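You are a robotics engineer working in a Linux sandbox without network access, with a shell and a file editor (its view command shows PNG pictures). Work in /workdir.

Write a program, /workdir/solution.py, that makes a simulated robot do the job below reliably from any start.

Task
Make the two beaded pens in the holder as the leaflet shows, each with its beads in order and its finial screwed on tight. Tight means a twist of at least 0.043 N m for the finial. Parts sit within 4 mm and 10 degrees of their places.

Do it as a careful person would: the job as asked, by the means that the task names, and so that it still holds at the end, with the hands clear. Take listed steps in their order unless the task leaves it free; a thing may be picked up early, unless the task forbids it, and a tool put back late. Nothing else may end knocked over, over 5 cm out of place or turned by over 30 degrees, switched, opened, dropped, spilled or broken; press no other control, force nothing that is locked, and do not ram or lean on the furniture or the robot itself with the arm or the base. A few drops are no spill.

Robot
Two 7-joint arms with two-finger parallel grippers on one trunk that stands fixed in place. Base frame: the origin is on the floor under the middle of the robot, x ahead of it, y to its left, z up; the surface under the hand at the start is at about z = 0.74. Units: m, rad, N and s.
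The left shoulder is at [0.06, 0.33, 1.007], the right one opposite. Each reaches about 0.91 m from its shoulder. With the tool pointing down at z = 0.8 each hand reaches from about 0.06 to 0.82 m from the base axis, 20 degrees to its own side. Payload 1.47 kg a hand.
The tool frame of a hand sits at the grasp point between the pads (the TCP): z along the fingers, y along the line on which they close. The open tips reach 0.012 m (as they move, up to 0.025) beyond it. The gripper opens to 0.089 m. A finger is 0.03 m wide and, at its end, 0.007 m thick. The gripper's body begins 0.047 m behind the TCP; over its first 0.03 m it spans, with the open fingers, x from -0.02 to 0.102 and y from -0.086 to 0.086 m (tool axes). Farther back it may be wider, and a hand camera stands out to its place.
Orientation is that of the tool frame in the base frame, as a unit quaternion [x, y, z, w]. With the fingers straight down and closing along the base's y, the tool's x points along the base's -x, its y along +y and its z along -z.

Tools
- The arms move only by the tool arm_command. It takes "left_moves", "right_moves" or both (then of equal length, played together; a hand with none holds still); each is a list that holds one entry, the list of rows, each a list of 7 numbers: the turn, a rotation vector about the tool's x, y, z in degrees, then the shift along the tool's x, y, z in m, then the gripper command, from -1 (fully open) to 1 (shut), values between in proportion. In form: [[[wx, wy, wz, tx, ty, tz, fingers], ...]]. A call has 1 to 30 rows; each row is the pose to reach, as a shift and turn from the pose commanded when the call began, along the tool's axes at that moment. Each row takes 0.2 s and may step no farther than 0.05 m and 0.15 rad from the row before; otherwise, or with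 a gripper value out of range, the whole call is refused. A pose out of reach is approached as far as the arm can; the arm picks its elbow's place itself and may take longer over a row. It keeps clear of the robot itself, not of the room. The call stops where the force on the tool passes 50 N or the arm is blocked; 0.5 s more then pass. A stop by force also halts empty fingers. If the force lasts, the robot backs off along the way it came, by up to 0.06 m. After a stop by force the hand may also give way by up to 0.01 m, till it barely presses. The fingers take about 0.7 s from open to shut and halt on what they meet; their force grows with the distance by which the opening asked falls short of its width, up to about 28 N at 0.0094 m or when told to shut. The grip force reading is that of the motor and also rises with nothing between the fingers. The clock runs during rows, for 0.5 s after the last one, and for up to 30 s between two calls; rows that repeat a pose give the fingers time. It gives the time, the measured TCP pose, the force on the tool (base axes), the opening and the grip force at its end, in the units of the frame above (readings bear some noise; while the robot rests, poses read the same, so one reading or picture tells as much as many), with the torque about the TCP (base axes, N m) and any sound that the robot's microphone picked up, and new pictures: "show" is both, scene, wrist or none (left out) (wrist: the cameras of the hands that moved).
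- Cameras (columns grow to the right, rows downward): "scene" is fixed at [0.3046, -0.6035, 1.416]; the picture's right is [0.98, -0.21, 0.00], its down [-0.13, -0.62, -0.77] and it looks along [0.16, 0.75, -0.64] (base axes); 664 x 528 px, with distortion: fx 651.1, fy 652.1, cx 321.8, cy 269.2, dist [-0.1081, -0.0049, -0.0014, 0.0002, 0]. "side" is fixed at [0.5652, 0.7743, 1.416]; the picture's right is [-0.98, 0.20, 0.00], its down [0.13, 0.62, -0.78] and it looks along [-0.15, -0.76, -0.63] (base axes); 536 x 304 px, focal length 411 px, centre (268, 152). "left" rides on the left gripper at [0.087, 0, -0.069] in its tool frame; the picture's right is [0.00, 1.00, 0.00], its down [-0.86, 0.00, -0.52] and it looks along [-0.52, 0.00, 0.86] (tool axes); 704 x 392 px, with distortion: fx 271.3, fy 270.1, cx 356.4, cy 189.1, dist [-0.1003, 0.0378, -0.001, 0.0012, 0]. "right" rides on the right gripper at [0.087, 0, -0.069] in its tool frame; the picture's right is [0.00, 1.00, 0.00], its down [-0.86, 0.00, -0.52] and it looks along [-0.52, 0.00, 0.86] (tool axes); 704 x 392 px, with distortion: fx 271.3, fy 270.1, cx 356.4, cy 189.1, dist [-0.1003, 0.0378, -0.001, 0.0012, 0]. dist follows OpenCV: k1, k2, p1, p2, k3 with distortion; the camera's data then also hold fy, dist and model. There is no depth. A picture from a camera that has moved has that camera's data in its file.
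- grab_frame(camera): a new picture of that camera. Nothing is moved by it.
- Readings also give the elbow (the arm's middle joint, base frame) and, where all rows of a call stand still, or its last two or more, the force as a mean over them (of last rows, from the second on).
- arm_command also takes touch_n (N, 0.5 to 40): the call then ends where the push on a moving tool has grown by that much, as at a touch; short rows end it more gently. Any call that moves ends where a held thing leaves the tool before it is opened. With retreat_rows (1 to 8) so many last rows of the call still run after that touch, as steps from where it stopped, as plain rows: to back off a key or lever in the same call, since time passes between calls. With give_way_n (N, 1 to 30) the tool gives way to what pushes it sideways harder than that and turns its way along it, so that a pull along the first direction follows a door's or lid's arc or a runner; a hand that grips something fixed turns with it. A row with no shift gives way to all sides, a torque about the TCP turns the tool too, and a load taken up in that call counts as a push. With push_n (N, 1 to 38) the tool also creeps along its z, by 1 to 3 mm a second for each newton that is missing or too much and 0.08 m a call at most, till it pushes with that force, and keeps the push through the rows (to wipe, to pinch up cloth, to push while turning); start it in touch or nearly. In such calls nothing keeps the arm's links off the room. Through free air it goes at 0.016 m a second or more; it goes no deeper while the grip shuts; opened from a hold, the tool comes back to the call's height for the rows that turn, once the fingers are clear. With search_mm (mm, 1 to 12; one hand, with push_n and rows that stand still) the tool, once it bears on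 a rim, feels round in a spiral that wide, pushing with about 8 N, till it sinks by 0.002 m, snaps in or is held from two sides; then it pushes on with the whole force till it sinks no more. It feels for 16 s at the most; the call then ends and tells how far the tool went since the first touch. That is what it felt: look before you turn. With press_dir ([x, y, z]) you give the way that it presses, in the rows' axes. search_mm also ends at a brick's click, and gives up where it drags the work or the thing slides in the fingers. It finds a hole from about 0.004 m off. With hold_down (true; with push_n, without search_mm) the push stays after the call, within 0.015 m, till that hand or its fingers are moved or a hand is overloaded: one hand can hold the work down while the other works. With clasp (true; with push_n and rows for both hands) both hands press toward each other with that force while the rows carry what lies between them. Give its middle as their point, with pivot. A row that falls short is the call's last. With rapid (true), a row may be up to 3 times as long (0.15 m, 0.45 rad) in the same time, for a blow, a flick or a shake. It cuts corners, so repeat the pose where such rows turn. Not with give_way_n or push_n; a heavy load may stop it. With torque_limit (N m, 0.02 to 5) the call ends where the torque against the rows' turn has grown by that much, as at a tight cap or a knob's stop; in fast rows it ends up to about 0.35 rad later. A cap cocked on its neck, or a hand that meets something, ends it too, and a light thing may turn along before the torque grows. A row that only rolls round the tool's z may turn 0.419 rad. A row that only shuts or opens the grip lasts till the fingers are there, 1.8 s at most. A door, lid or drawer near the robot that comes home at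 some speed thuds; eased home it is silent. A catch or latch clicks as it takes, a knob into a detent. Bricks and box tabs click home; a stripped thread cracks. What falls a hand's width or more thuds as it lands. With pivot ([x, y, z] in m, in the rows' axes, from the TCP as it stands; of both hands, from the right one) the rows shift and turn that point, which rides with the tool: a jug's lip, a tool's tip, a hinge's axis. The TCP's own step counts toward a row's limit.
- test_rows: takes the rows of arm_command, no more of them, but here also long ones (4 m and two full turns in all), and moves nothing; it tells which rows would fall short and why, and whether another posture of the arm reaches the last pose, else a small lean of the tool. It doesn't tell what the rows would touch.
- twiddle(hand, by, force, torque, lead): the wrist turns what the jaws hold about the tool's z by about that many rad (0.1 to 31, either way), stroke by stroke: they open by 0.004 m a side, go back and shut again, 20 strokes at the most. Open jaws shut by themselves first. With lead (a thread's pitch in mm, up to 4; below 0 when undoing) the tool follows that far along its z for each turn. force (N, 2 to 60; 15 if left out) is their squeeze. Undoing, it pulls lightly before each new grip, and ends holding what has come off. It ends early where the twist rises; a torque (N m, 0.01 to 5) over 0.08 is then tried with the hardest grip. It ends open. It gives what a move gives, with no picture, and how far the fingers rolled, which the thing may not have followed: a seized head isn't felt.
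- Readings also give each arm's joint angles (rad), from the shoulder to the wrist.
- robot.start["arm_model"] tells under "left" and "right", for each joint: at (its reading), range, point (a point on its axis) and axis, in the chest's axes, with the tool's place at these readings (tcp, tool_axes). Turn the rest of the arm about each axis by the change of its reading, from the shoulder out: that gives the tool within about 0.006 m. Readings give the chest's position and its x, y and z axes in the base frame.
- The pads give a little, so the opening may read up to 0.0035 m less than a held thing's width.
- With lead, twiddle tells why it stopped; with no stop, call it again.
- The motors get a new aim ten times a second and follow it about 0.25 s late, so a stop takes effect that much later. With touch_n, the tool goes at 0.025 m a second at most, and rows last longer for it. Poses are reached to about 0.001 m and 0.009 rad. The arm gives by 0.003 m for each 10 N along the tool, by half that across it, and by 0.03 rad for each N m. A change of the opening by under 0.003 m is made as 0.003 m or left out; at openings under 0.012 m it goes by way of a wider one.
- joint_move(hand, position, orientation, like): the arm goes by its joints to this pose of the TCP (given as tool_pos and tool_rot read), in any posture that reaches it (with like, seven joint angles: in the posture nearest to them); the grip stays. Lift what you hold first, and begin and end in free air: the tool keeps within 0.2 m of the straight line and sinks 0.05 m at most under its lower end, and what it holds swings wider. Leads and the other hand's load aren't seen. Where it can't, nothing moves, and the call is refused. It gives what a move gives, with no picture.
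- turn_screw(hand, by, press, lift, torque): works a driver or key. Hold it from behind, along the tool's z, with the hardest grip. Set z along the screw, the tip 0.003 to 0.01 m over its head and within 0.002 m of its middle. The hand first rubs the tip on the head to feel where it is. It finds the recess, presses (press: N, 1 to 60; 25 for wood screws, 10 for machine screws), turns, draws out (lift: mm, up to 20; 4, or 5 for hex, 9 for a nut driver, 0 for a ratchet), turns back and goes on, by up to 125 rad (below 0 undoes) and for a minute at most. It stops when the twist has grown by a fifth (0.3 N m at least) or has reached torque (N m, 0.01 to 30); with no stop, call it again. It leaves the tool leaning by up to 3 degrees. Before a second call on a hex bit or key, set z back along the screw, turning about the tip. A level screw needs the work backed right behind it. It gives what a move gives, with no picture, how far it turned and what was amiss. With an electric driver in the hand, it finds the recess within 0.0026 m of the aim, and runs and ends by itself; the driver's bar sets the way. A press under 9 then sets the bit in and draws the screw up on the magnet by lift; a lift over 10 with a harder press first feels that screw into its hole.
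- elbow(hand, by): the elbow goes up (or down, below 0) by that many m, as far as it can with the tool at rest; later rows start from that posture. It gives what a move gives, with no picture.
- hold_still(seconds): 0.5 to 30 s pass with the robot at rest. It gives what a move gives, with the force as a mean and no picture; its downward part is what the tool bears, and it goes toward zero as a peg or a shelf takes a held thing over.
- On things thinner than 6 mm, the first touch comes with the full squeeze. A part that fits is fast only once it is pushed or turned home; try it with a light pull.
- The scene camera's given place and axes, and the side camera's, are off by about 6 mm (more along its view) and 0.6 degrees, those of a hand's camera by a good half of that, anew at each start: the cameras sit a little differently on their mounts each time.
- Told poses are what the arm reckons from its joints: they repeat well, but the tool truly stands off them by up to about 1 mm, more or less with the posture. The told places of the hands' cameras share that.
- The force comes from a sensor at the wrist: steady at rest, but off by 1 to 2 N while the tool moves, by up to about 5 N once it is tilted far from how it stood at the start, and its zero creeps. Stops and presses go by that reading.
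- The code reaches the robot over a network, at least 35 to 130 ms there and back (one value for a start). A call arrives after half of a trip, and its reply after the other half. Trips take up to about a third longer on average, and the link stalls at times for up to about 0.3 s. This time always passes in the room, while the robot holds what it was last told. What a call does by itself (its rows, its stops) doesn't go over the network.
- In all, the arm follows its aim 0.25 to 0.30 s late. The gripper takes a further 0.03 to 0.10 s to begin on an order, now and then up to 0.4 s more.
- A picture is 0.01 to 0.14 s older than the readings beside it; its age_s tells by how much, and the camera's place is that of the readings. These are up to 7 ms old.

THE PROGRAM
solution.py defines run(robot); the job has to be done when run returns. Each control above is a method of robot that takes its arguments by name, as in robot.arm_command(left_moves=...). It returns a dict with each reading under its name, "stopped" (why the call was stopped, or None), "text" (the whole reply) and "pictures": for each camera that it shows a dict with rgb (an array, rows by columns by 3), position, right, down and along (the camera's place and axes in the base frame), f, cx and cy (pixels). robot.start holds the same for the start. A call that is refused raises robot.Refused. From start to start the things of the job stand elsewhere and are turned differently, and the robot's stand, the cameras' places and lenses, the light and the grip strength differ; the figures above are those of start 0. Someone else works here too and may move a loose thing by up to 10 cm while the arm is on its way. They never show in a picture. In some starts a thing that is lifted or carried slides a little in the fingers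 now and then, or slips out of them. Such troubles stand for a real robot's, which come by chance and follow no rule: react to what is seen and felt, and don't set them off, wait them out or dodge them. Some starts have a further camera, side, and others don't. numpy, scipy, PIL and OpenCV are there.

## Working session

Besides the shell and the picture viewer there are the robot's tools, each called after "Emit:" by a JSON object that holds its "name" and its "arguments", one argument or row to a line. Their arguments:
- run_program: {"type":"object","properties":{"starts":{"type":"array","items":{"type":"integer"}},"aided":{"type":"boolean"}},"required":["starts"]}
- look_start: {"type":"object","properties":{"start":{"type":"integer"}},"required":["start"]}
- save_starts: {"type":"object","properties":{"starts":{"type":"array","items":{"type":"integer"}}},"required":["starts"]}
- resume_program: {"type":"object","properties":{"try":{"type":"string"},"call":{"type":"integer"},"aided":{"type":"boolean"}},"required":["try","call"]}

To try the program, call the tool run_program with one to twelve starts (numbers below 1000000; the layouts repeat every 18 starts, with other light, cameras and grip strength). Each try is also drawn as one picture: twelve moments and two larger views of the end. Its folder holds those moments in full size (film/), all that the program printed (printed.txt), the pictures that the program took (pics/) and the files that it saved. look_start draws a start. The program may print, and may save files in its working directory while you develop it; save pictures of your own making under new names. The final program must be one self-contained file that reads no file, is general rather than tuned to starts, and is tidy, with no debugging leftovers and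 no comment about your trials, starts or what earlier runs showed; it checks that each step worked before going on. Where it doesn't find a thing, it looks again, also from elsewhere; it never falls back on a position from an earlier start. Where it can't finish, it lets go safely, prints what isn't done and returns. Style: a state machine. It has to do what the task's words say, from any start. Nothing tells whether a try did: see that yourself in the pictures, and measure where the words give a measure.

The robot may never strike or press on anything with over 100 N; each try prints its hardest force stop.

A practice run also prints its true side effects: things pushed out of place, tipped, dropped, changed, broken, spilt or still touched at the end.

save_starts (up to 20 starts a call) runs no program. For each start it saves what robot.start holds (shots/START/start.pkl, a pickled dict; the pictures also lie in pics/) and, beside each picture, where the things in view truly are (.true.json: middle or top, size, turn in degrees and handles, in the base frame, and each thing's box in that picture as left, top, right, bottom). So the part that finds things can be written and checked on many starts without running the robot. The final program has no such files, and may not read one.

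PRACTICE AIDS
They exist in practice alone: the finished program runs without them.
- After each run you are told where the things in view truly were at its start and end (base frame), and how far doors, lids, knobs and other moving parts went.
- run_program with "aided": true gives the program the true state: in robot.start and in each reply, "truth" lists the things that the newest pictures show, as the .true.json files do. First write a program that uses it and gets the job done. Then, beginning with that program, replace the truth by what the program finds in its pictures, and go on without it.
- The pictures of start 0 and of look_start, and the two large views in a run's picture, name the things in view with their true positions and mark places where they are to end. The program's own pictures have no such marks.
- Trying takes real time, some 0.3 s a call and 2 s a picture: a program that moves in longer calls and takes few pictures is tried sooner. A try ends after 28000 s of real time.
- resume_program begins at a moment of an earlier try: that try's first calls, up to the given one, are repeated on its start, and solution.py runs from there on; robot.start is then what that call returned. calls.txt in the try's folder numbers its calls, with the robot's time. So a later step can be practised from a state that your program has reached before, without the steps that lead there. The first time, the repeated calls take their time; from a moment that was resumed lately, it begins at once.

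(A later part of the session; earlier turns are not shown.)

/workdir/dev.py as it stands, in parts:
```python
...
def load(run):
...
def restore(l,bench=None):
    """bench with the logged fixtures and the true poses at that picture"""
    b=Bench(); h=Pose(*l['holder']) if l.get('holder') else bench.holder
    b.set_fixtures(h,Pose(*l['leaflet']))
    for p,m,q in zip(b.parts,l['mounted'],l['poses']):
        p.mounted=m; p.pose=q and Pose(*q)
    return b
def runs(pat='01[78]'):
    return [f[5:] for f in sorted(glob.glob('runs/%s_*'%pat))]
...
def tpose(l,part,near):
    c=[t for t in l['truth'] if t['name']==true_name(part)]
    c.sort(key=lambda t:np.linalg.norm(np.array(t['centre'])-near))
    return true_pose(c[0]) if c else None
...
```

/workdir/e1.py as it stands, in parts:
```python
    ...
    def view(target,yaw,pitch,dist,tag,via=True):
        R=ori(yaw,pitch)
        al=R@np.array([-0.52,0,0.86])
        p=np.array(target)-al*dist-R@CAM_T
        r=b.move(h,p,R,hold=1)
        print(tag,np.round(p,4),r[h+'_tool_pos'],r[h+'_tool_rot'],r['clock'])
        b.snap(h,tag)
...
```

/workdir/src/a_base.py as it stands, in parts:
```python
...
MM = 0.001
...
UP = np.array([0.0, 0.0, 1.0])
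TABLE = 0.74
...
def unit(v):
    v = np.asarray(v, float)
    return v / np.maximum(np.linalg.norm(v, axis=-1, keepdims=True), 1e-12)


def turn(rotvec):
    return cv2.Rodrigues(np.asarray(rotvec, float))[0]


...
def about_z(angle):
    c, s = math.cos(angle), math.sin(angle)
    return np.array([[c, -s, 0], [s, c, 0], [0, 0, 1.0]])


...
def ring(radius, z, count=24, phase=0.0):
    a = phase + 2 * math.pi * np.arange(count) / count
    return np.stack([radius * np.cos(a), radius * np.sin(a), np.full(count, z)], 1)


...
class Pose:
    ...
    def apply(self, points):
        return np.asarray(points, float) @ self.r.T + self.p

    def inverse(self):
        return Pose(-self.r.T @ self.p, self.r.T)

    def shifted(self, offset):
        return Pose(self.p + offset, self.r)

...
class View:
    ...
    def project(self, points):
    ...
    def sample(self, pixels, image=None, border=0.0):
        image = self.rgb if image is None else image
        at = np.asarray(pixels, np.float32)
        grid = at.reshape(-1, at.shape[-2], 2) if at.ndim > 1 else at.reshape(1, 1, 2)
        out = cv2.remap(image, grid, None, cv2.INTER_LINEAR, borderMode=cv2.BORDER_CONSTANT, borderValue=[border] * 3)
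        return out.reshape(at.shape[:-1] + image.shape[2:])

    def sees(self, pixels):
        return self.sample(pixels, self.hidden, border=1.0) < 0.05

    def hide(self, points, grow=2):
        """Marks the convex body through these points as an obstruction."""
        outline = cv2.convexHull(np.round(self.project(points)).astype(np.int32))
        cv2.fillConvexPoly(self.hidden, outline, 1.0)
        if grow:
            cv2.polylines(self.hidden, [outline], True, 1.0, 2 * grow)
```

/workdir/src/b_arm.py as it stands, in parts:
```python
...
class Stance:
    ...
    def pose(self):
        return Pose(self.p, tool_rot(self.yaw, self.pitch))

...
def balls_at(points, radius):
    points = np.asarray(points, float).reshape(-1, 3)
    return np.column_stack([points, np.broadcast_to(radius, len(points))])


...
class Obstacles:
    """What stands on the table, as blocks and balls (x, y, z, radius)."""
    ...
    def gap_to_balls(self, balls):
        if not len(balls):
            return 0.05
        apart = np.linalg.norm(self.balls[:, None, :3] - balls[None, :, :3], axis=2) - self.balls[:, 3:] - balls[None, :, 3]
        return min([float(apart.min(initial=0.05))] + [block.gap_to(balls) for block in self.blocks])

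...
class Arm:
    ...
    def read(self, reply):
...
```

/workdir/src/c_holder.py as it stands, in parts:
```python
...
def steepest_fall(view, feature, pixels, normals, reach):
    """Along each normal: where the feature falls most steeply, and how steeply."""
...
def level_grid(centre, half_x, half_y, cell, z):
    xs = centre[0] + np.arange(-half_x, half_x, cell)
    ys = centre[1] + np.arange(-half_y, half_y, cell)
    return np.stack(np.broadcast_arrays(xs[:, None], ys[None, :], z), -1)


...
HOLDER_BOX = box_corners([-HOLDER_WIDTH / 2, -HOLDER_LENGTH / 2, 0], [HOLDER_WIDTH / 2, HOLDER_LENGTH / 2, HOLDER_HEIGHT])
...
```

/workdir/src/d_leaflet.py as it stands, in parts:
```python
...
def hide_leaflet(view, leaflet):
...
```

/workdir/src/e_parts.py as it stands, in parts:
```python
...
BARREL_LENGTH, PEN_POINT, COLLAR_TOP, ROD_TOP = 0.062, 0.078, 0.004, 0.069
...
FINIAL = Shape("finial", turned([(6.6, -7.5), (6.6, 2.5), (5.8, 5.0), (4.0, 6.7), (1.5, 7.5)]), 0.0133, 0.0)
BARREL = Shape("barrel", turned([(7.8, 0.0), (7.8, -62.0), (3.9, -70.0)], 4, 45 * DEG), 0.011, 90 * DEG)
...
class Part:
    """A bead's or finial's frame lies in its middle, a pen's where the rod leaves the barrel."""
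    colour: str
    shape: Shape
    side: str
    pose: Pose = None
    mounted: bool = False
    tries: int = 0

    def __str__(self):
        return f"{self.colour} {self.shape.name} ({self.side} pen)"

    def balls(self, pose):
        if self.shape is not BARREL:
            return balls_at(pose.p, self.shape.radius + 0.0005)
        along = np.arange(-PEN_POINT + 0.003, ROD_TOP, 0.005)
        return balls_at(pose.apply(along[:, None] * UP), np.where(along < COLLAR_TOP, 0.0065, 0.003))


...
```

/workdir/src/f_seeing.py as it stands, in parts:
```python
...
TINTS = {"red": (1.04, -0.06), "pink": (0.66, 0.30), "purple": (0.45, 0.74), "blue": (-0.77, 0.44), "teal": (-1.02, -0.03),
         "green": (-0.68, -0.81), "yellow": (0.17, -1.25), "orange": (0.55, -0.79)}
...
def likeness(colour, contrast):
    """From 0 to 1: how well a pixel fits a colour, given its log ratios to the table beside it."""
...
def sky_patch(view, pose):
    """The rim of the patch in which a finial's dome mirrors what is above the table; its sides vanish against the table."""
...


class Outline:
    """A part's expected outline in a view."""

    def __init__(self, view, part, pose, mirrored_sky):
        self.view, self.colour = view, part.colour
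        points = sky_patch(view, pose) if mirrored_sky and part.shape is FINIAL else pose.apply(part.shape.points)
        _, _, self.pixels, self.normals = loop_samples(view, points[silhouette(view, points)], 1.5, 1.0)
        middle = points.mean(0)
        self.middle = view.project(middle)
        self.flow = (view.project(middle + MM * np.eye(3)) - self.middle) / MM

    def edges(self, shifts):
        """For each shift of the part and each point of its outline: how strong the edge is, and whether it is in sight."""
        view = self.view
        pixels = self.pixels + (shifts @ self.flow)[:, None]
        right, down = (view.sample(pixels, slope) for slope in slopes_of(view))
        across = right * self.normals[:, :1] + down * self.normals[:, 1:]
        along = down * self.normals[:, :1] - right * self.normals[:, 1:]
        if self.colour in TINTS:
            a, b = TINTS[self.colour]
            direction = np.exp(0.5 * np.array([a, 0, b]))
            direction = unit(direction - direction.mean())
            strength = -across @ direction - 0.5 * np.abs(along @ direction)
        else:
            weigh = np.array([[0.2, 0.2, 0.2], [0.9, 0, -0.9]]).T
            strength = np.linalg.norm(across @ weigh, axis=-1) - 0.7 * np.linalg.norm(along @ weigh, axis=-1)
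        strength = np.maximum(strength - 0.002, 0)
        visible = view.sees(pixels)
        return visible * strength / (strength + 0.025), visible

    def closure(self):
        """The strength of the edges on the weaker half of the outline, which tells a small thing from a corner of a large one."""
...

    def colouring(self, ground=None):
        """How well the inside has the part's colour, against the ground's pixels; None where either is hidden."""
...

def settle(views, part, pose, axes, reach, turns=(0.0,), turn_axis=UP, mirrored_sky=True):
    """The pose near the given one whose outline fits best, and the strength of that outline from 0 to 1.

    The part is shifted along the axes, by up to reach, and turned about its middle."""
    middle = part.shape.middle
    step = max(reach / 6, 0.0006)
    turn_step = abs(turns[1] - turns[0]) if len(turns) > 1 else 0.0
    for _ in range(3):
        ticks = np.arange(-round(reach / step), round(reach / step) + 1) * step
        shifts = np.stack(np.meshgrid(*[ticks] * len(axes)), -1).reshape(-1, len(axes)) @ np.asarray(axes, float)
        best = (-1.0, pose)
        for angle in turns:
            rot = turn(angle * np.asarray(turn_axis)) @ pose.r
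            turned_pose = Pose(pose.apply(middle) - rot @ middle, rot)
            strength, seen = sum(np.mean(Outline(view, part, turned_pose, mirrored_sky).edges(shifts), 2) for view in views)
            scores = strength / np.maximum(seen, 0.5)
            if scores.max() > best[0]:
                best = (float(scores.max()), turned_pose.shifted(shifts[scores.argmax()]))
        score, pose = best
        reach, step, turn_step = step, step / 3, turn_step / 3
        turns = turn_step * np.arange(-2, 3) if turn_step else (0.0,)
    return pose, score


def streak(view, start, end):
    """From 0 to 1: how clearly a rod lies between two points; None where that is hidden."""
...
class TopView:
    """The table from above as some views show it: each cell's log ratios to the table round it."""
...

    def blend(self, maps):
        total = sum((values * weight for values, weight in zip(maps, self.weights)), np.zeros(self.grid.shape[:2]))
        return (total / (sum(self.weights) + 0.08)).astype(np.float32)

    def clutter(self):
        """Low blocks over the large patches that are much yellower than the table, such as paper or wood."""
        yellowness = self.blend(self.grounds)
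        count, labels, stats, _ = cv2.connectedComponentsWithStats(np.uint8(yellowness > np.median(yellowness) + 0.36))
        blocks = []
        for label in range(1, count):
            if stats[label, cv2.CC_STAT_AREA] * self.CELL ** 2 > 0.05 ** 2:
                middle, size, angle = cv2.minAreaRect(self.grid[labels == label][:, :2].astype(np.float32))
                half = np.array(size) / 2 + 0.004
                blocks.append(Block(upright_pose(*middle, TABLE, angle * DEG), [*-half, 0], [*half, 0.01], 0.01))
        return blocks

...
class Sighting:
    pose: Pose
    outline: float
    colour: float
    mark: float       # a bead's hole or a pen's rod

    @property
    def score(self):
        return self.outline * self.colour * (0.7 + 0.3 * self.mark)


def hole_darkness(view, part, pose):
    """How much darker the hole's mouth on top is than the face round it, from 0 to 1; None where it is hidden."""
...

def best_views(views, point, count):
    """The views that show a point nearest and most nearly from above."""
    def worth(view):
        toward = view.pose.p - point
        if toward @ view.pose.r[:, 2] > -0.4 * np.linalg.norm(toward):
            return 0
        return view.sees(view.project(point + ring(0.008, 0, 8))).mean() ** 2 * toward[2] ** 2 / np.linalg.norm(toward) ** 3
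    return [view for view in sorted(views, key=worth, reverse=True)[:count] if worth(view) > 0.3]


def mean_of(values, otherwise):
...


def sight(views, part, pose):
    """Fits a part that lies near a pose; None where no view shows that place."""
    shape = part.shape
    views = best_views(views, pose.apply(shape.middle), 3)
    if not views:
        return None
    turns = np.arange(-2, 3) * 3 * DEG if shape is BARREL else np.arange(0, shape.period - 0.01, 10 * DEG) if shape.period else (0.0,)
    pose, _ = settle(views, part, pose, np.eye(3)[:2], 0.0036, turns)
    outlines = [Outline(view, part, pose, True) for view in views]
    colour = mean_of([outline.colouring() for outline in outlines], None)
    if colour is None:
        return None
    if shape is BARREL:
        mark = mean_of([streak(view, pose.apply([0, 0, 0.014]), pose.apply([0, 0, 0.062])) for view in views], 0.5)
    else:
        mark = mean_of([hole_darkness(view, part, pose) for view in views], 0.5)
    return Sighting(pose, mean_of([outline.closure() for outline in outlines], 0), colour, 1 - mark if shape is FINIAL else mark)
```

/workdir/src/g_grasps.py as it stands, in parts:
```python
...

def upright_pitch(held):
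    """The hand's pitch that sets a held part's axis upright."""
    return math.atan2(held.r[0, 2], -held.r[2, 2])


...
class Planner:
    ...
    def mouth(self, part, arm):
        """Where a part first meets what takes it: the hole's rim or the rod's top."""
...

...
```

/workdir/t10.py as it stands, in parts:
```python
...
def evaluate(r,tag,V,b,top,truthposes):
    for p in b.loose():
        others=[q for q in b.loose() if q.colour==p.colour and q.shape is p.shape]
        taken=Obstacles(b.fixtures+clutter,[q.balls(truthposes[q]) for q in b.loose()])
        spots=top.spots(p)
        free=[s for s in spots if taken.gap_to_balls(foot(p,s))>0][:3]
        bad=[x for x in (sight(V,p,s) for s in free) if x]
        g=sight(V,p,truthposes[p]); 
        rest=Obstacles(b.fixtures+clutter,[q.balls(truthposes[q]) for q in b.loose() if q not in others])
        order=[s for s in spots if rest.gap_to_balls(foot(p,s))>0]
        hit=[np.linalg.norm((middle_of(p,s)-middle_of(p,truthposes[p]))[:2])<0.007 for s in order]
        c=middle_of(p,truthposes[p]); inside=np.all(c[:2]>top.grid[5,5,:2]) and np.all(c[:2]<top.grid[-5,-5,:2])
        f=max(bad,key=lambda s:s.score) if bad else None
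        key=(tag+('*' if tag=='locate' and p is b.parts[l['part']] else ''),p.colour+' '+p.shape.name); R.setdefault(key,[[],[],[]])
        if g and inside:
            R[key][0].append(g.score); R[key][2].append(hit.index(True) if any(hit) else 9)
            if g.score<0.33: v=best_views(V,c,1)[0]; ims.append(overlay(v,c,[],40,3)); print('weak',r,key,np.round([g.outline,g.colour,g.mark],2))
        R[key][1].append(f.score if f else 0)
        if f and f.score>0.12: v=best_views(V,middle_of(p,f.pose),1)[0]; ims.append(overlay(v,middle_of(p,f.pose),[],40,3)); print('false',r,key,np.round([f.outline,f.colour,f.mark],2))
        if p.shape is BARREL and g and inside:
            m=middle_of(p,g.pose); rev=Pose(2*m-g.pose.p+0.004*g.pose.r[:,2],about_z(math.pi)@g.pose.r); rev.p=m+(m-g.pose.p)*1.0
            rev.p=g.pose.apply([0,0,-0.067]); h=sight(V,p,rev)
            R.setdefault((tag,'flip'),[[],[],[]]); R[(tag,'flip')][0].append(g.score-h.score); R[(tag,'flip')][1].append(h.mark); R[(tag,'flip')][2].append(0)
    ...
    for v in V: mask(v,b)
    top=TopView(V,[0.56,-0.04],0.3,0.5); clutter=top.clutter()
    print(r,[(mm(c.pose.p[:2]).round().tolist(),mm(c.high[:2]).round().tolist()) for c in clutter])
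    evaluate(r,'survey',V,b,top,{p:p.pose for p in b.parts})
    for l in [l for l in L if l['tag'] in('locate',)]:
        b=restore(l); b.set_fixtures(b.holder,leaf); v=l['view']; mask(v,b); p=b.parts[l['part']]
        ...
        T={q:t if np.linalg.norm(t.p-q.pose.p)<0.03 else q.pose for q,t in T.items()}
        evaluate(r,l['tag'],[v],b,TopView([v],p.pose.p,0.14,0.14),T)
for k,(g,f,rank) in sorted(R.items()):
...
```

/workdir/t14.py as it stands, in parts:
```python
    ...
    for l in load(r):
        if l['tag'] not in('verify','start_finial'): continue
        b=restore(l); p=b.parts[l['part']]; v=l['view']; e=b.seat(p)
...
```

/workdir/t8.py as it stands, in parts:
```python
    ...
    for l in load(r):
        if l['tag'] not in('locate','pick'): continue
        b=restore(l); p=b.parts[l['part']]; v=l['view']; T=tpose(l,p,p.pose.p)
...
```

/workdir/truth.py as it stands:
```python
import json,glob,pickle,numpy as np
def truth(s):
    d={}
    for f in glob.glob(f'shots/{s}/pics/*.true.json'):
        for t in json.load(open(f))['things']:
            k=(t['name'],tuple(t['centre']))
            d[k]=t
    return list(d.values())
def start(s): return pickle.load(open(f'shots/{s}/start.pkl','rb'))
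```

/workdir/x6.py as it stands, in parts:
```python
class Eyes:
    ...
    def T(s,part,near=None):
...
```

View /workdir/tmp/a.png

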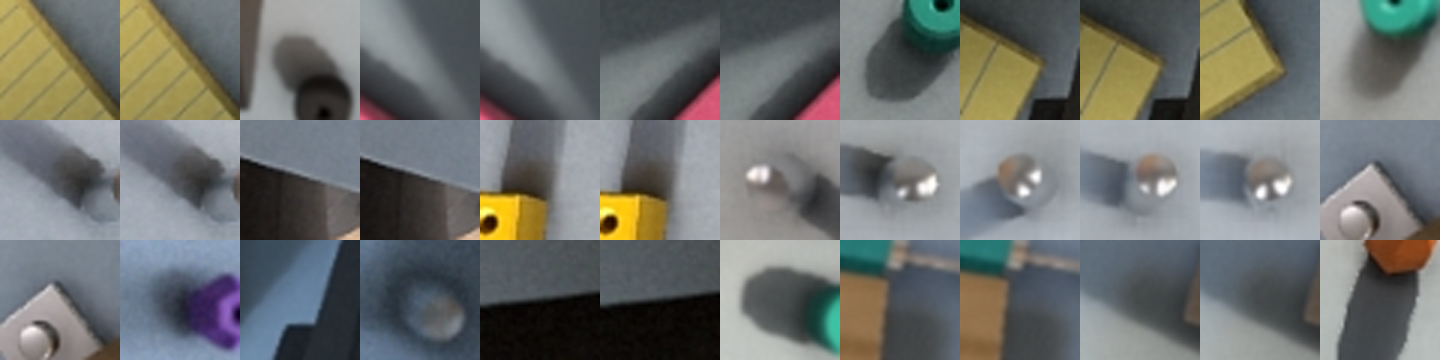

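```bash
cd /workdir && python - <<'E'
s=open('src/f_seeing.py').read()
s=s.replace("> 0.05 ** 2:","> 0.035 ** 2:")
s=s.replace('''    mark: float       # a bead's hole or a pen's rod
''','''    mark: float       # a bead's hole, a pen's rod or a finial's glint
''')
s=s.replace('''def best_views(''','''def glint(view, pose):
    """From 0 to 1: how clearly a finial's dome shows a highlight; None where it is hidden."""
    rim = view.project(sky_patch(view, pose))
    inner, outer = (rim.mean(0) + np.array(shares)[:, None, None] * (rim - rim.mean(0)) for shares in ((0.2, 0.45, 0.7, 0.9), (1.6,)))
    if not view.sees(inner).all():
        return None
    inside, around = (np.log(view.sample(pixels).mean(-1) + 8) for pixels in (inner, outer))
    return float(np.clip((inside.max() - max(np.percentile(inside, 40), np.percentile(around, 75)) - 0.05) / 0.25, 0, 1))


def best_views(''')
s=s.replace('''        mark = mean_of([streak(view, pose.apply([0, 0, 0.014]), pose.apply([0, 0, 0.062])) for view in views], 0.5)
    else:
        mark = mean_of([hole_darkness(view, part, pose) for view in views], 0.5)
    return Sighting(pose, mean_of([outline.closure() for outline in outlines], 0), colour, 1 - mark if shape is FINIAL else mark)
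''','''        marks = [streak(view, pose.apply([0, 0, 0.014]), pose.apply([0, 0, 0.062])) for view in views]
    else:
        marks = [glint(view, pose) if shape is FINIAL else hole_darkness(view, part, pose) for view in views]
    return Sighting(pose, mean_of([outline.closure() for outline in outlines], 0), colour, mean_of(marks, 0.4))
''')
s=s.replace("(0.7 + 0.3 * self.mark)","(0.5 + 0.5 * self.mark)")
open('src/f_seeing.py','w').write(s)
s=open('t10.py').read()
s=s.replace("in('locate',)","in('locate','pick')").replace("tag=='locate' and p is","tag!='survey' and p is").replace("0.14,0.14","*[0.11 if l['tag']=='locate' else 0.06]*2").replace("g.score<0.33","g.score<0.27").replace("f.score>0.12","f.score>0.17").replace("[0.56,-0.04],0.3,0.5","[0.56,-0.02],0.3,0.52")
open('t10.py','w').write(s)
E
python t10.py > tmp/o.txt; grep -e ^weak -e ^false tmp/o.txt | cut -c1-90| uniq | head -60; grep -v -e ^weak -e ^false -e ^01 tmp/o.txt | grep -e fini -e black -e white -e barrel -e 'pick\*' -e flip| cut -c1-100
```

```text
weak 017_start5 ('survey', 'chrome finial') [0.44 1.   0.01]
false 017_start5 ('locate', 'black disc') [0.27 1.   0.4 ]
false 018_start10 ('pick', 'chrome finial') [0.44 1.   0.  ]
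false 018_start10 ('locate', 'chrome finial') [0.43 1.   0.  ]
false 018_start10 ('pick', 'chrome finial') [0.47 1.   0.  ]
false 018_start10 ('pick*', 'chrome finial') [0.49 1.   0.  ]
weak 018_start11 ('survey', 'chrome finial') [0.19 0.7  0.87]
false 018_start16 ('pick', 'chrome finial') [0.32 1.   0.4 ]
false 018_start2 ('pick', 'chrome finial') [0.52 1.   0.  ]
weak 018_start7 ('pick*', 'teal barrel') [0.22 0.84 1.  ]
false 018_start7 ('pick', 'chrome finial') [0.42 1.   0.  ]
false 018_start7 ('pick', 'chrome finial') [0.42 0.92 0.  ]
false 018_start7 ('pick*', 'chrome finial') [0.43 1.   0.  ]
false 018_start7 ('pick', 'chrome finial') [0.43 1.   0.  ]
false 018_start8 ('pick', 'chrome finial') [0.57 1.   0.  ]
locate black disc 6 true [0.42 0.51 0.79] false [0.06 0.19] rank [5 0 0 0 0 0 0 0 0 1]
locate chrome finial 42 true [0.27 0.38 0.6 ] false [0.04 0.22] rank [37  4  1]
locate flip 24 true [0.14 0.21 0.43] false [0.4  0.46] rank [24]
locate pink barrel 1 true [0.82 0.82 0.82] false [0.   0.02] rank [1]
locate teal barrel 2 true [0.76 0.76 0.77] false [0. 0.] rank [2]
locate white disc 6 true [0.52 0.55 0.68] false [0.02 0.15] rank [6]
locate* black disc 13 true [0.46 0.58 0.78] false [0.08 0.12] rank [13]
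locate* chrome finial 25 true [0.34 0.45 0.66] false [0.04 0.14] rank [25]
locate* pink barrel 11 true [0.75 0.76 0.83] false [0. 0.] rank [11]
locate* teal barrel 10 true [0.64 0.66 0.78] false [0. 0.] rank [10]
locate* white disc 13 true [0.73 0.73 0.79] false [0.   0.01] rank [13]Traceback (most recent call last):
  File "/workdir/t10.py", line 46, in <module>
    print(*k,len(g),'true',np.percentile(g,[0,5,50]).round(2),'false',np.percentile(f,[90,100]).round(2),'rank',np.bincount(rank)[:10])
                           ~~~~~~~~~~~~~^^^^^^^^^^^^
    return _quantile_unchecked(
        a, q, axis, out, overwrite_input, method, keepdims, weights)
    return _ureduce(a,
                    func=_quantile_ureduce_func,
    ...<5 lines>...
                    overwrite_input=overwrite_input,
                    method=method)
    r = func(a, **kwargs)
    result = _quantile(arr,
                       quantiles=q,
    ...<2 lines>...
                       out=out,
                       weights=wgt)
    slices_having_nans = np.isnan(arr[-1, ...])
                                  ~~~^^^^^^^^^
IndexError: index -1 is out of bounds for axis 0 with size 0
```

View /workdir/tmp/a.png

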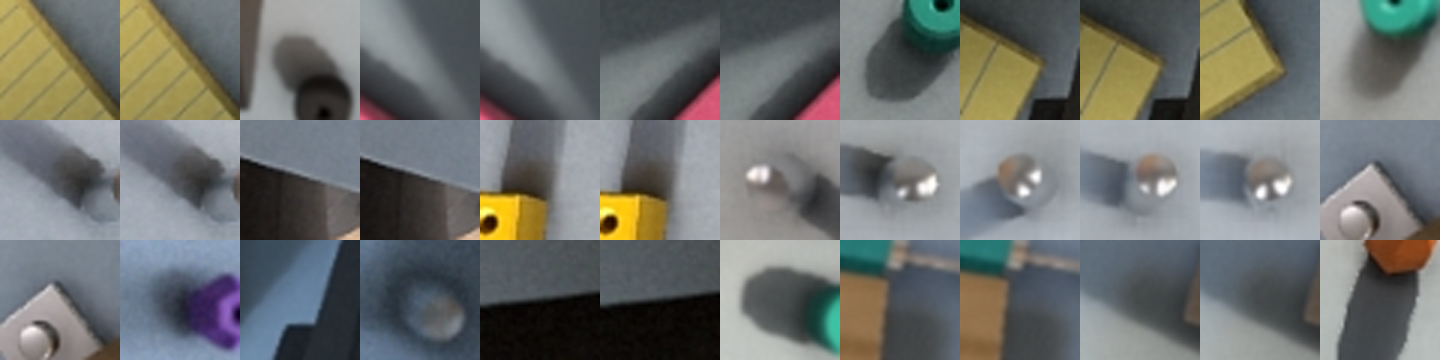

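```bash
cd /workdir && cat > src/f_seeing2.py <<'E'


# Least scores of a sighting: where the part was, where it has gone from there, and where that is not known.
STILL_THERE, TURNED_UP, BEYOND_DOUBT = 0.15, 0.28, 0.5


class Eyes:
    """Keeps the bench's knowledge up to date from the hands' pictures."""

    def __init__(self, bench):
        self.bench = bench
        self.mirages = []        # places that seemed to hold a part until they were looked at closely

    def mask(self, view):
        bench = self.bench
        view.hide(bench.holder.apply(HOLDER_BOX), 1)
        hide_leaflet(view, bench.leaflet)
        for part in bench.parts:
            if part.mounted:
                view.hide(bench.seat(part).apply(part.shape.points), 4)
        return view

    def survey(self, views):
        top = TopView([self.mask(view) for view in views], [0.56, -0.02], 0.3, 0.52)
        self.bench.fixtures += top.clutter()
        self.update(views, top, least=0.08)

    def scan(self, view, centre, reach, tolerance=0.0):
        """Looks over the table round a point; gives the loose parts that it shows."""
        return self.update([self.mask(view)], TopView([view], centre, reach, reach), tolerance=tolerance)

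    def update(self, views, top, least=TURNED_UP, tolerance=0.0):
        loose = sorted(self.bench.loose(), key=lambda part: (part.shape is FINIAL, part.shape is not BARREL))
        seen = {}
        for part in loose:
            if part.pose is not None and top.covers(part.pose.apply(part.shape.middle)):
                sighting = self.examine(views, part, part.pose)
                if sighting and sighting.score >= STILL_THERE and self.is_free(part, sighting.pose, seen):
                    seen[part] = sighting
                elif sighting:
                    part.certainty = 0.0
        for part in sorted((part for part in loose if part not in seen), key=lambda part: part.certainty > 0):
            spots = (pose for pose in top.spots(part) if self.is_free(part, pose, seen) and
                     all(np.linalg.norm(pose.p - mirage) > 0.006 for mirage in self.mirages))
            sightings = [self.examine(views, part, pose) for pose in islice(spots, 5)]
            best = max(filter(None, sightings), key=lambda sighting: sighting.score, default=None)
            if best and best.score >= (BEYOND_DOUBT if part.certainty > 0 else least):
                if part.certainty == 0 or np.linalg.norm(best.pose.p - part.pose.p) < 0.13:
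                    seen[part] = best
        for part, sighting in seen.items():
            part.certainty = max(part.certainty, sighting.score)
            if part.pose is None or np.linalg.norm(sighting.pose.p - part.pose.p) > tolerance:
                part.pose = sighting.pose
        return set(seen)

    def examine(self, views, part, pose):
        """A sighting near the pose; a pen is tried both ways round."""
        sighting = sight(views, part, pose)
        if sighting and part.shape is BARREL:
            other = sight(views, part, Pose(sighting.pose.apply([0, 0, -0.067]), about_z(math.pi) @ sighting.pose.r))
            if other and other.score > sighting.score:
                return other
        return sighting

    def is_free(self, part, pose, seen):
        """Whether nothing else is known at that place; colourless parts are not looked for on the holder's shiny feet."""
        middle = pose.apply(part.shape.middle)
        taken = Obstacles(self.bench.fixtures, [other.balls(sighting.pose) for other, sighting in seen.items()])
        low = middle if part.colour in TINTS else np.array([middle[0], middle[1], TABLE + 0.002])
        return taken.gap_to_balls(balls_at(low, 0.002 if part.colour in TINTS else 0.004)) > 0

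    def in_hand(self, view, part, held):
        """The part's pose in the tool's frame, after it may have slid between the fingers."""
        pose = view.tool @ held
        if part.shape is BARREL:
            return view.tool.inverse() @ pose.shifted(self.pen_slide(view, pose))
        fitted, strength = settle([view], part, pose, [view.tool.r[:, 2]], 0.006, mirrored_sky=False)
        return view.tool.inverse() @ fitted if strength > 0.25 else held

    def pen_slide(self, view, pose):
        """How far a held pen's lower end stands from where it should, from the edge at which its barrel tapers."""
        inward = unit((view.pose.p - pose.p) * [1, 1, 0])
        edge = pose.apply([0, 0, -BARREL_LENGTH]) + inward * BARREL.width / 2
        points = edge + np.linspace(-0.002, 0.002, 5)[:, None] * view.tool.r[:, 1]
        pixels = view.project(points)
        flow = (view.project(points + MM * inward) - pixels) / MM
        offsets, steepness = steepest_fall(view, view.rgb[..., 2] - 0.55 * view.rgb[..., 1], pixels, unit(flow), 10)
        return inward * np.median(offsets / np.linalg.norm(flow, axis=1)) if np.median(steepness) > 2 else np.zeros(3)

    def on_rod(self, view, part, holder):
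        """Fits a bead or finial at its seat: its pose, and the strength of its outline."""
        return settle([view], part, self.bench.seat(part, holder), np.eye(3)[:2], 0.003, mirrored_sky=False)

    def rod_top(self, view, part, mouth, holder):
        """A pen leans in its hole; the topmost bead shows which way."""
        pen = self.bench.pen(part.side)
        below = pen[pen.index(part) - 1]
        if below.shape is BARREL:
            return mouth
        pose, strength = self.on_rod(view, below, holder)
        return np.array([pose.p[0], pose.p[1], mouth[2]]) if strength > 0.25 else mouth

    def pen_follows(self, before, after, part, holder):
        """Whether the beads rose with the hand between two views."""
        beads = self.bench.pen(part.side)[1:-2]
        points = np.linspace(self.bench.seat(beads[0], holder).p, self.bench.seat(beads[-1], holder).p, 40)
        points = points + 0.007 * unit((before.pose.p - points) * [1, 1, 0])
        points = points[:, None] + np.linspace(-0.003, 0.003, 5)[:, None] * before.tool.r[:, 1]
        first = np.log(before.sample(before.project(points)) + 8)
        changes = [np.log(after.sample(after.project(points + share * (after.pose.p - before.pose.p))) + 8) - first
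                   for share in np.linspace(0, 1, 6)]
        return np.argmin([change.std((0, 1)).sum() for change in changes]) >= 2

    def is_mounted(self, view, part, holder):
        ground = view.project(level_grid(holder.p, 0.25, 0.3, 0.02, TABLE).reshape(-1, 3))
        if part.shape is BARREL:
            return self.pen_stands(view, part, holder, ground)
        pose, strength = self.on_rod(view, part, holder)
        colour = Outline(view, part, pose, False).colouring(ground) or 0
        self.last = (strength, colour)
        return strength > 0.25 and colour > 0.4

    def pen_stands(self, view, part, holder, ground):
        """Whether the barrel shows between the holder and the height of its seat, and no higher."""
        seat = self.bench.seat(part, holder).p
        face = seat + BARREL.width / 2 * unit((view.pose.p - seat) * [1, 1, 0])
        table = np.median(np.log(view.sample(ground[view.sees(ground)]) + 8), 0)
        below, above = (likeness(part.colour, np.log(view.sample(view.project(face + np.linspace(*span, 9)[:, None] * UP)) + 8) - table).mean()
                        for span in ((-0.022, -0.006), (0.01, 0.018)))
        self.last = (below, above)
        return below > 0.5 > above
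E
python - <<'E'
s=open('/workdir/src/f_seeing.py').read()
s=s.replace('''    def blend(self, maps):''','''    def covers(self, point):
        return bool(np.all(point[:2] > self.grid[0, 0, :2]) and np.all(point[:2] < self.grid[-1, -1, :2]))

    def blend(self, maps):''')
open('/workdir/src/f_seeing.py','w').write(s)
s=open('/workdir/src/e_parts.py').read()
s=s.replace("    mounted: bool = False\n","    certainty: float = 0.0     # the best score with which it was seen there\n    mounted: bool = False\n")
open('/workdir/src/e_parts.py','w').write(s)
s=open('/workdir/src/g_grasps.py').read()
s=s.replace('''def upright_pitch(held):''','''def gripped(held):
    """Closing fingers centre a part between them and square it to their faces."""
    across, axis = np.array([0, 1.0, 0]), unit(held.r[:, 2] * [1, 0, 1])
    return Pose(held.p * [1, 0, 1], np.stack([np.cross(across, axis), across, axis], 1))


def upright_pitch(held):''')
open('/workdir/src/g_grasps.py','w').write(s)
E
cat > t16.py <<'E'
from dev import *
R={}
def add(k,*x): R.setdefault(k,[]).append(x)
for r in runs():
    L=load(r); prev=None
    for l in L:
        if l['tag'] not in('align','verify','start_finial'): continue
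        b=restore(l); E=Eyes(b); p=b.parts[l['part']]; v=l['view']; H=Pose(*l['holder']); tool=Pose(*l['tool']); pen=b.pen(p.side)
        if l['tag']=='align':
            held=gripped(Pose(*l['held'])); T=tpose(l,p,tool.apply(held.p))
            h=E.in_hand(v,p,held); d=(tool.apply(h.p)-tool.apply(held.p))*1000; e=(tool.apply(h.p)-T.p)*1000
            if p.shape is BARREL:
                u=unit((v.pose.p-T.p)*[1,1,0]); add('pen slide/err',d@u,e@u)
                h2=E.in_hand(v,p,held.shifted(tool.r.T@u*0.003)); add('pen 3mm off',(h2.p-h.p)@tool.r.T@u*1000)
            else:
                s=settle([v],p,tool@held,[tool.r[:,2]],0.006,mirrored_sky=False)[1]
                add('hand '+p.colour,d[2],e[2],s)
                for off in (-0.004,0.004): add('hand 4mm off',(E.in_hand(v,p,held.shifted(UP*off)).p-h.p)[2]*1000)
                below=pen[pen.index(p)-1]
                if below.shape is not BARREL:
                    q,s=E.on_rod(v,below,H); T=tpose(l,below,q.p); add('rod '+below.colour,*(tool.r.T@(q.p-T.p)*1000)[:2],s)
                ok=E.is_mounted(v,p,H); add('absent '+p.colour,*E.last,ok)
        elif l['tag']=='verify':
            ok=E.is_mounted(v,p,H); add(('pen' if p.shape is BARREL else 'mounted ')+p.colour,*E.last,ok)
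            if p.shape is not FINIAL:
                nxt=pen[pen.index(p)+1]; ok=E.is_mounted(v,nxt,H); add('absent '+nxt.colour,*E.last,ok)
        else:
            if prev is not None: add('follows',E.pen_follows(prev,v,p,H)); prev=None
            else: prev=v
for k,x in sorted(R.items()):
    x=np.array(x,float); print(k,len(x),'mean',x.mean(0).round(2),'sd',x.std(0).round(2),'min',x.min(0).round(2),'max',x.max(0).round(2))
E
python t16.py
```

```text
absent black 20 mean [0.32 0.   0.  ] sd [0.05 0.   0.  ] min [0.2 0.  0. ] max [0.41 0.01 0.  ]
absent blue 20 mean [0.09 0.02 0.  ] sd [0.02 0.04 0.  ] min [0.06 0.   0.  ] max [0.13 0.15 0.  ]
absent chrome 40 mean [0.38 0.3  0.18] sd [0.15 0.23 0.38] min [0.12 0.   0.  ] max [0.62 0.84 1.  ]
absent green 20 mean [0.05 0.02 0.  ] sd [0.02 0.01 0.  ] min [0.02 0.   0.  ] max [0.1  0.04 0.  ]
absent orange 20 mean [0.2 0.  0. ] sd [0.04 0.   0.  ] min [0.13 0.   0.  ] max [0.27 0.   0.  ]
absent pink 20 mean [0.41 0.   0.  ] sd [0.08 0.   0.  ] min [0.3 0.  0. ] max [0.61 0.   0.  ]
absent purple 20 mean [0.03 0.   0.  ] sd [0.01 0.   0.  ] min [0. 0. 0.] max [0.05 0.   0.  ]
absent red 20 mean [0.07 0.1  0.  ] sd [0.04 0.07 0.  ] min [0.01 0.   0.  ] max [0.14 0.25 0.  ]
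absent teal 20 mean [0.32 0.   0.  ] sd [0.03 0.01 0.  ] min [0.27 0.   0.  ] max [0.36 0.06 0.  ]
absent white 20 mean [0.32 0.18 0.  ] sd [0.02 0.05 0.  ] min [0.29 0.08 0.  ] max [0.36 0.27 0.  ]
absent yellow 20 mean [0.21 0.   0.  ] sd [0.03 0.   0.  ] min [0.15 0.   0.  ] max [0.26 0.   0.  ]
follows 20 mean [1.] sd [0.] min [1.] max [1.]
hand 4mm off 240 mean [-0.21] sd [2.] min [-11.33] max [7.89]
hand black 10 mean [-0.08 -0.09  0.9 ] sd [0.56 0.67 0.01] min [-1.33 -0.93  0.87] max [0.78 1.28 0.93]
hand blue 10 mean [-3.37 -3.38  0.31] sd [3.33 3.37 0.06] min [-7.33 -7.9   0.22] max [0.22 0.2  0.47]
hand chrome 20 mean [0.57 0.33 0.56] sd [0.44 0.56 0.06] min [ 0.11 -0.77  0.37] max [1.78 1.88 0.63]
hand green 10 mean [0.39 0.35 0.3 ] sd [0.63 0.66 0.05] min [-0.11 -0.5   0.22] max [2.   1.7  0.39]
hand orange 10 mean [0.04 0.04 0.77] sd [0.78 0.72 0.04] min [-1.44 -1.25  0.7 ] max [1.   1.08 0.84]
hand pink 10 mean [ 0.12 -0.19  0.75] sd [0.4  0.63 0.04] min [-0.67 -1.37  0.66] max [0.89 0.89 0.8 ]
hand purple 10 mean [-0.14 -0.06  0.37] sd [0.62 0.31 0.12] min [-1.56 -0.69  0.17] max [0.78 0.34 0.52]
hand red 10 mean [-0.37 -0.11  0.73] sd [0.62 0.56 0.09] min [-1.44 -1.16  0.48] max [0.44 0.73 0.83]
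hand teal 10 mean [-0.02  0.15  0.43] sd [0.32 0.74 0.14] min [-0.67 -0.9   0.18] max [0.56 1.56 0.61]
hand white 10 mean [-0.08 -0.06  0.76] sd [0.69 0.7  0.05] min [-1.44 -1.24  0.65] max [1.11 1.41 0.85]
hand yellow 10 mean [-0.03 -0.1   0.44] sd [0.62 0.71 0.07] min [-1.11 -1.03  0.28] max [1.11 1.71 0.53]
mounted black 10 mean [0.8  0.94 1.  ] sd [0.04 0.02 0.  ] min [0.68 0.92 1.  ] max [0.87 0.96 1.  ]
mounted blue 10 mean [0.78 0.97 1.  ] sd [0.02 0.04 0.  ] min [0.73 0.87 1.  ] max [0.8 1.  1. ]
mounted chrome 20 mean [0.66 0.89 1.  ] sd [0.05 0.15 0.  ] min [0.54 0.55 1.  ] max [0.74 1.   1.  ]
mounted green 10 mean [0.74 0.98 1.  ] sd [0.03 0.02 0.  ] min [0.67 0.95 1.  ] max [0.78 1.   1.  ]
mounted orange 10 mean [0.82 0.89 1.  ] sd [0.01 0.03 0.  ] min [0.81 0.86 1.  ] max [0.84 0.93 1.  ]
mounted pink 10 mean [0.63 0.95 1.  ] sd [0.02 0.01 0.  ] min [0.61 0.92 1.  ] max [0.66 0.96 1.  ]
mounted purple 10 mean [0.7  0.96 1.  ] sd [0.02 0.02 0.  ] min [0.65 0.92 1.  ] max [0.74 0.97 1.  ]
mounted red 10 mean [0.78 0.97 1.  ] sd [0.03 0.03 0.  ] min [0.73 0.89 1.  ] max [0.81 0.99 1.  ]
mounted teal 10 mean [0.59 0.97 1.  ] sd [0.05 0.02 0.  ] min [0.53 0.93 1.  ] max [0.67 0.99 1.  ]
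mounted white 10 mean [0.68 0.87 1.  ] sd [0.05 0.15 0.  ] min [0.61 0.49 1.  ] max [0.76 0.97 1.  ]
mounted yellow 10 mean [0.84 0.96 1.  ] sd [0.02 0.01 0.  ] min [0.77 0.94 1.  ] max [0.86 0.98 1.  ]
pen 3mm off 20 mean [0.02] sd [0.01] min [-0.02] max [0.04]
pen slide/err 20 mean [0.34 0.39] sd [0.52 0.71] min [-0.22 -0.37] max [2.15 2.59]
penpink 10 mean [1. 0. 1.] sd [0. 0. 0.] min [1. 0. 1.] max [1. 0. 1.]
penteal 10 mean [0.99 0.   1.  ] sd [0.02 0.   0.  ] min [0.94 0.   1.  ] max [1. 0. 1.]
rod black 10 mean [-0.28 -0.21  0.78] sd [0.61 0.64 0.04] min [-1.16 -1.16  0.69] max [0.73 0.82 0.85]
rod blue 10 mean [-0.38 -0.14  0.77] sd [0.82 0.59 0.03] min [-1.66 -1.18  0.71] max [0.91 1.02 0.8 ]
rod green 10 mean [-0.   -0.15  0.74] sd [0.89 0.64 0.02] min [-1.97 -0.95  0.71] max [1.04 1.37 0.78]
rod orange 10 mean [-0.73 -0.08  0.83] sd [0.6  0.71 0.01] min [-1.67 -1.22  0.82] max [0.31 0.9  0.85]
rod pink 10 mean [-0.87 -0.06  0.63] sd [1.04 0.72 0.02] min [-2.14 -1.43  0.61] max [0.8  0.67 0.65]
rod purple 10 mean [-0.23 -0.23  0.67] sd [0.79 0.43 0.02] min [-1.7  -1.09  0.64] max [0.67 0.47 0.7 ]
rod red 10 mean [-0.17  0.29  0.78] sd [0.63 0.63 0.03] min [-1.07 -0.96  0.73] max [1.2  1.29 0.81]
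rod teal 10 mean [0.21 0.41 0.59] sd [0.74 0.69 0.04] min [-0.64 -0.53  0.51] max [1.83 1.42 0.65]
rod white 10 mean [-0.2   0.53  0.67] sd [0.63 0.39 0.04] min [-1.43 -0.11  0.61] max [0.77 1.16 0.76]
rod yellow 10 mean [0.19 0.08 0.83] sd [0.72 0.79 0.02] min [-1.21 -1.09  0.78] max [1.17 1.33 0.86]
```

```bash
cd /workdir && python - <<'E'
s=open('src/f_seeing.py').read()
s=s.replace('''    """A part's expected outline in a view."""

    def __init__(self, view, part, pose, mirrored_sky):
        self.view, self.colour = view, part.colour
        points = sky_patch(view, pose) if mirrored_sky and part.shape is FINIAL else pose.apply(part.shape.points)
''','''    """A part's expected outline in a view; between the fingers it lies in the shade and shows little colour."""

    def __init__(self, view, part, pose, in_hand=False):
        self.view, self.colour, self.tinted = view, part.colour, part.colour in TINTS and not in_hand
        points = sky_patch(view, pose) if part.shape is FINIAL and not in_hand else pose.apply(part.shape.points)
''')
s=s.replace("        if self.colour in TINTS:\n            a, b","        if self.tinted:\n            a, b")
s=s.replace("turns=(0.0,), turn_axis=UP, mirrored_sky=True):","turns=(0.0,), in_hand=False):").replace("turn(angle * np.asarray(turn_axis)) @ pose.r","about_z(angle) @ pose.r")
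s=s.replace("turned_pose, mirrored_sky)","turned_pose, in_hand)").replace("Outline(view, part, pose, True)","Outline(view, part, pose)")
open('src/f_seeing.py','w').write(s)
s=open('src/f_seeing2.py').read()
s=s.replace("0.006, mirrored_sky=False)\n        return view.tool.inverse() @ fitted if strength > 0.25 else held","0.006, in_hand=True)\n        return view.tool.inverse() @ fitted if strength > 0.3 else held")
s=s.replace('Fits a bead or finial at its seat','Fits a bead at its seat').replace("0.003, mirrored_sky=False)","0.003)")
a=s.index("    def is_mounted")
s=s[:a]+'''    def is_mounted(self, view, part, holder):
        """A barrel must show up to the height of its seat and no higher; a finial must cover the last bead's top."""
        ground = view.project(level_grid(holder.p, 0.25, 0.3, 0.02, TABLE).reshape(-1, 3))
        ground = ground[view.sees(ground)]
        seat = self.bench.seat(part, holder).p
        near = unit((view.pose.p - seat) * [1, 1, 0])

        def shown(colour, points):
            return likeness(colour, np.log(view.sample(view.project(points)) + 8) - np.median(np.log(view.sample(ground) + 8), 0)).mean()

        if part.shape is BARREL:
            below, above = (seat + BARREL.width / 2 * near + np.linspace(*span, 9)[:, None] * UP for span in ((-0.022, -0.006), (0.01, 0.018)))
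            return shown(part.colour, below) > 0.5 > shown(part.colour, above)
        if part.shape is FINIAL:
            bead = self.bench.pen(part.side)[-2]
            pose, strength = self.on_rod(view, bead, holder)
            face = pose.p + ring(0.0038, bead.shape.height / 2)
            self.last = (strength, shown(bead.colour, face))
            return strength > 0.2 and shown(bead.colour, face) < 0.5
        pose, strength = self.on_rod(view, part, holder)
        return strength > 0.25 and (Outline(view, part, pose).colouring(ground) or 0) > 0.35
'''
open('src/f_seeing2.py','w').write(s)
s=open('t16.py').read()
s=s.replace("mirrored_sky=False","in_hand=True").replace("E=Eyes(b);","E=Eyes(b); E.last=(0,0);").replace("add('pen slide/err',d@u,e@u)","add('pen slide/err',d@u,e@u)\n                if abs(d@u)>1 or abs(e@u)>1: print(r,p,d.round(1),e.round(1),u.round(1))")
open('t16.py','w').write(s)
E
python t16.py | grep -e ^01 -e hand -e chrome -e ^pen
```

```text
018_start2 pink barrel (left pen) [-2.1  0.1 -0. ] [-0.9  0.6 -0.1] [-1.   0.1  0. ]
018_start3 pink barrel (left pen) [ 0.2  0.  -0. ] [-2.6 -0.7 -1.5] [-1. -0.  0.]
018_start6 pink barrel (left pen) [-0.3 -0.  -0. ] [-1.3  0.8 -0.9] [-1.  0.  0.]
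absent chrome 40 mean [0.76 0.91 0.  ] sd [0.08 0.04 0.  ] min [0.64 0.79 0.  ] max [0.86 0.98 0.  ]
hand 4mm off 240 mean [0.04] sd [0.51] min [-0.56] max [7.78]
hand black 10 mean [-0.08 -0.09  0.9 ] sd [0.56 0.67 0.01] min [-1.33 -0.93  0.87] max [0.78 1.28 0.93]
hand blue 10 mean [0.06 0.05 0.87] sd [0.72 0.85 0.04] min [-1.   -1.12  0.79] max [1.56 1.86 0.92]
hand chrome 20 mean [0.57 0.33 0.56] sd [0.44 0.56 0.06] min [ 0.11 -0.77  0.37] max [1.78 1.88 0.63]
hand green 10 mean [0.53 0.49 0.5 ] sd [0.59 0.59 0.04] min [ 0.   -0.28  0.41] max [2.11 1.81 0.54]
hand orange 10 mean [0.04 0.04 0.86] sd [0.79 0.72 0.03] min [-1.44 -1.25  0.8 ] max [1.   1.08 0.89]
hand pink 10 mean [ 0.01 -0.3   0.86] sd [0.5  0.7  0.02] min [-0.89 -1.39  0.82] max [0.89 0.89 0.91]
hand purple 10 mean [-0.13 -0.05  0.83] sd [0.6  0.41 0.04] min [-1.44 -0.87  0.76] max [0.89 0.45 0.87]
hand red 10 mean [-0.24  0.02  0.9 ] sd [0.62 0.57 0.02] min [-1.33 -0.82  0.84] max [0.44 0.94 0.92]
hand teal 10 mean [-0.33 -0.16  0.86] sd [0.57 0.67 0.03] min [-1.67 -1.01  0.8 ] max [0.56 1.56 0.9 ]
hand white 10 mean [-0.08 -0.06  0.76] sd [0.69 0.7  0.05] min [-1.44 -1.24  0.65] max [1.11 1.41 0.85]
hand yellow 10 mean [ 0.03 -0.04  0.55] sd [0.59 0.69 0.04] min [-1.11 -0.92  0.5 ] max [1.11 1.71 0.61]
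mounted chrome 20 mean [0.54 0.   1.  ] sd [0.05 0.   0.  ] min [0.47 0.   1.  ] max [0.63 0.   1.  ]
pen 3mm off 20 mean [0.02] sd [0.01] min [-0.02] max [0.04]
pen slide/err 20 mean [0.34 0.39] sd [0.52 0.71] min [-0.22 -0.37] max [2.15 2.59]
penpink 10 mean [0. 0. 1.] sd [0. 0. 0.] min [0. 0. 1.] max [0. 0. 1.]
penteal 10 mean [0. 0. 1.] sd [0. 0. 0.] min [0. 0. 1.] max [0. 0. 1.]
```

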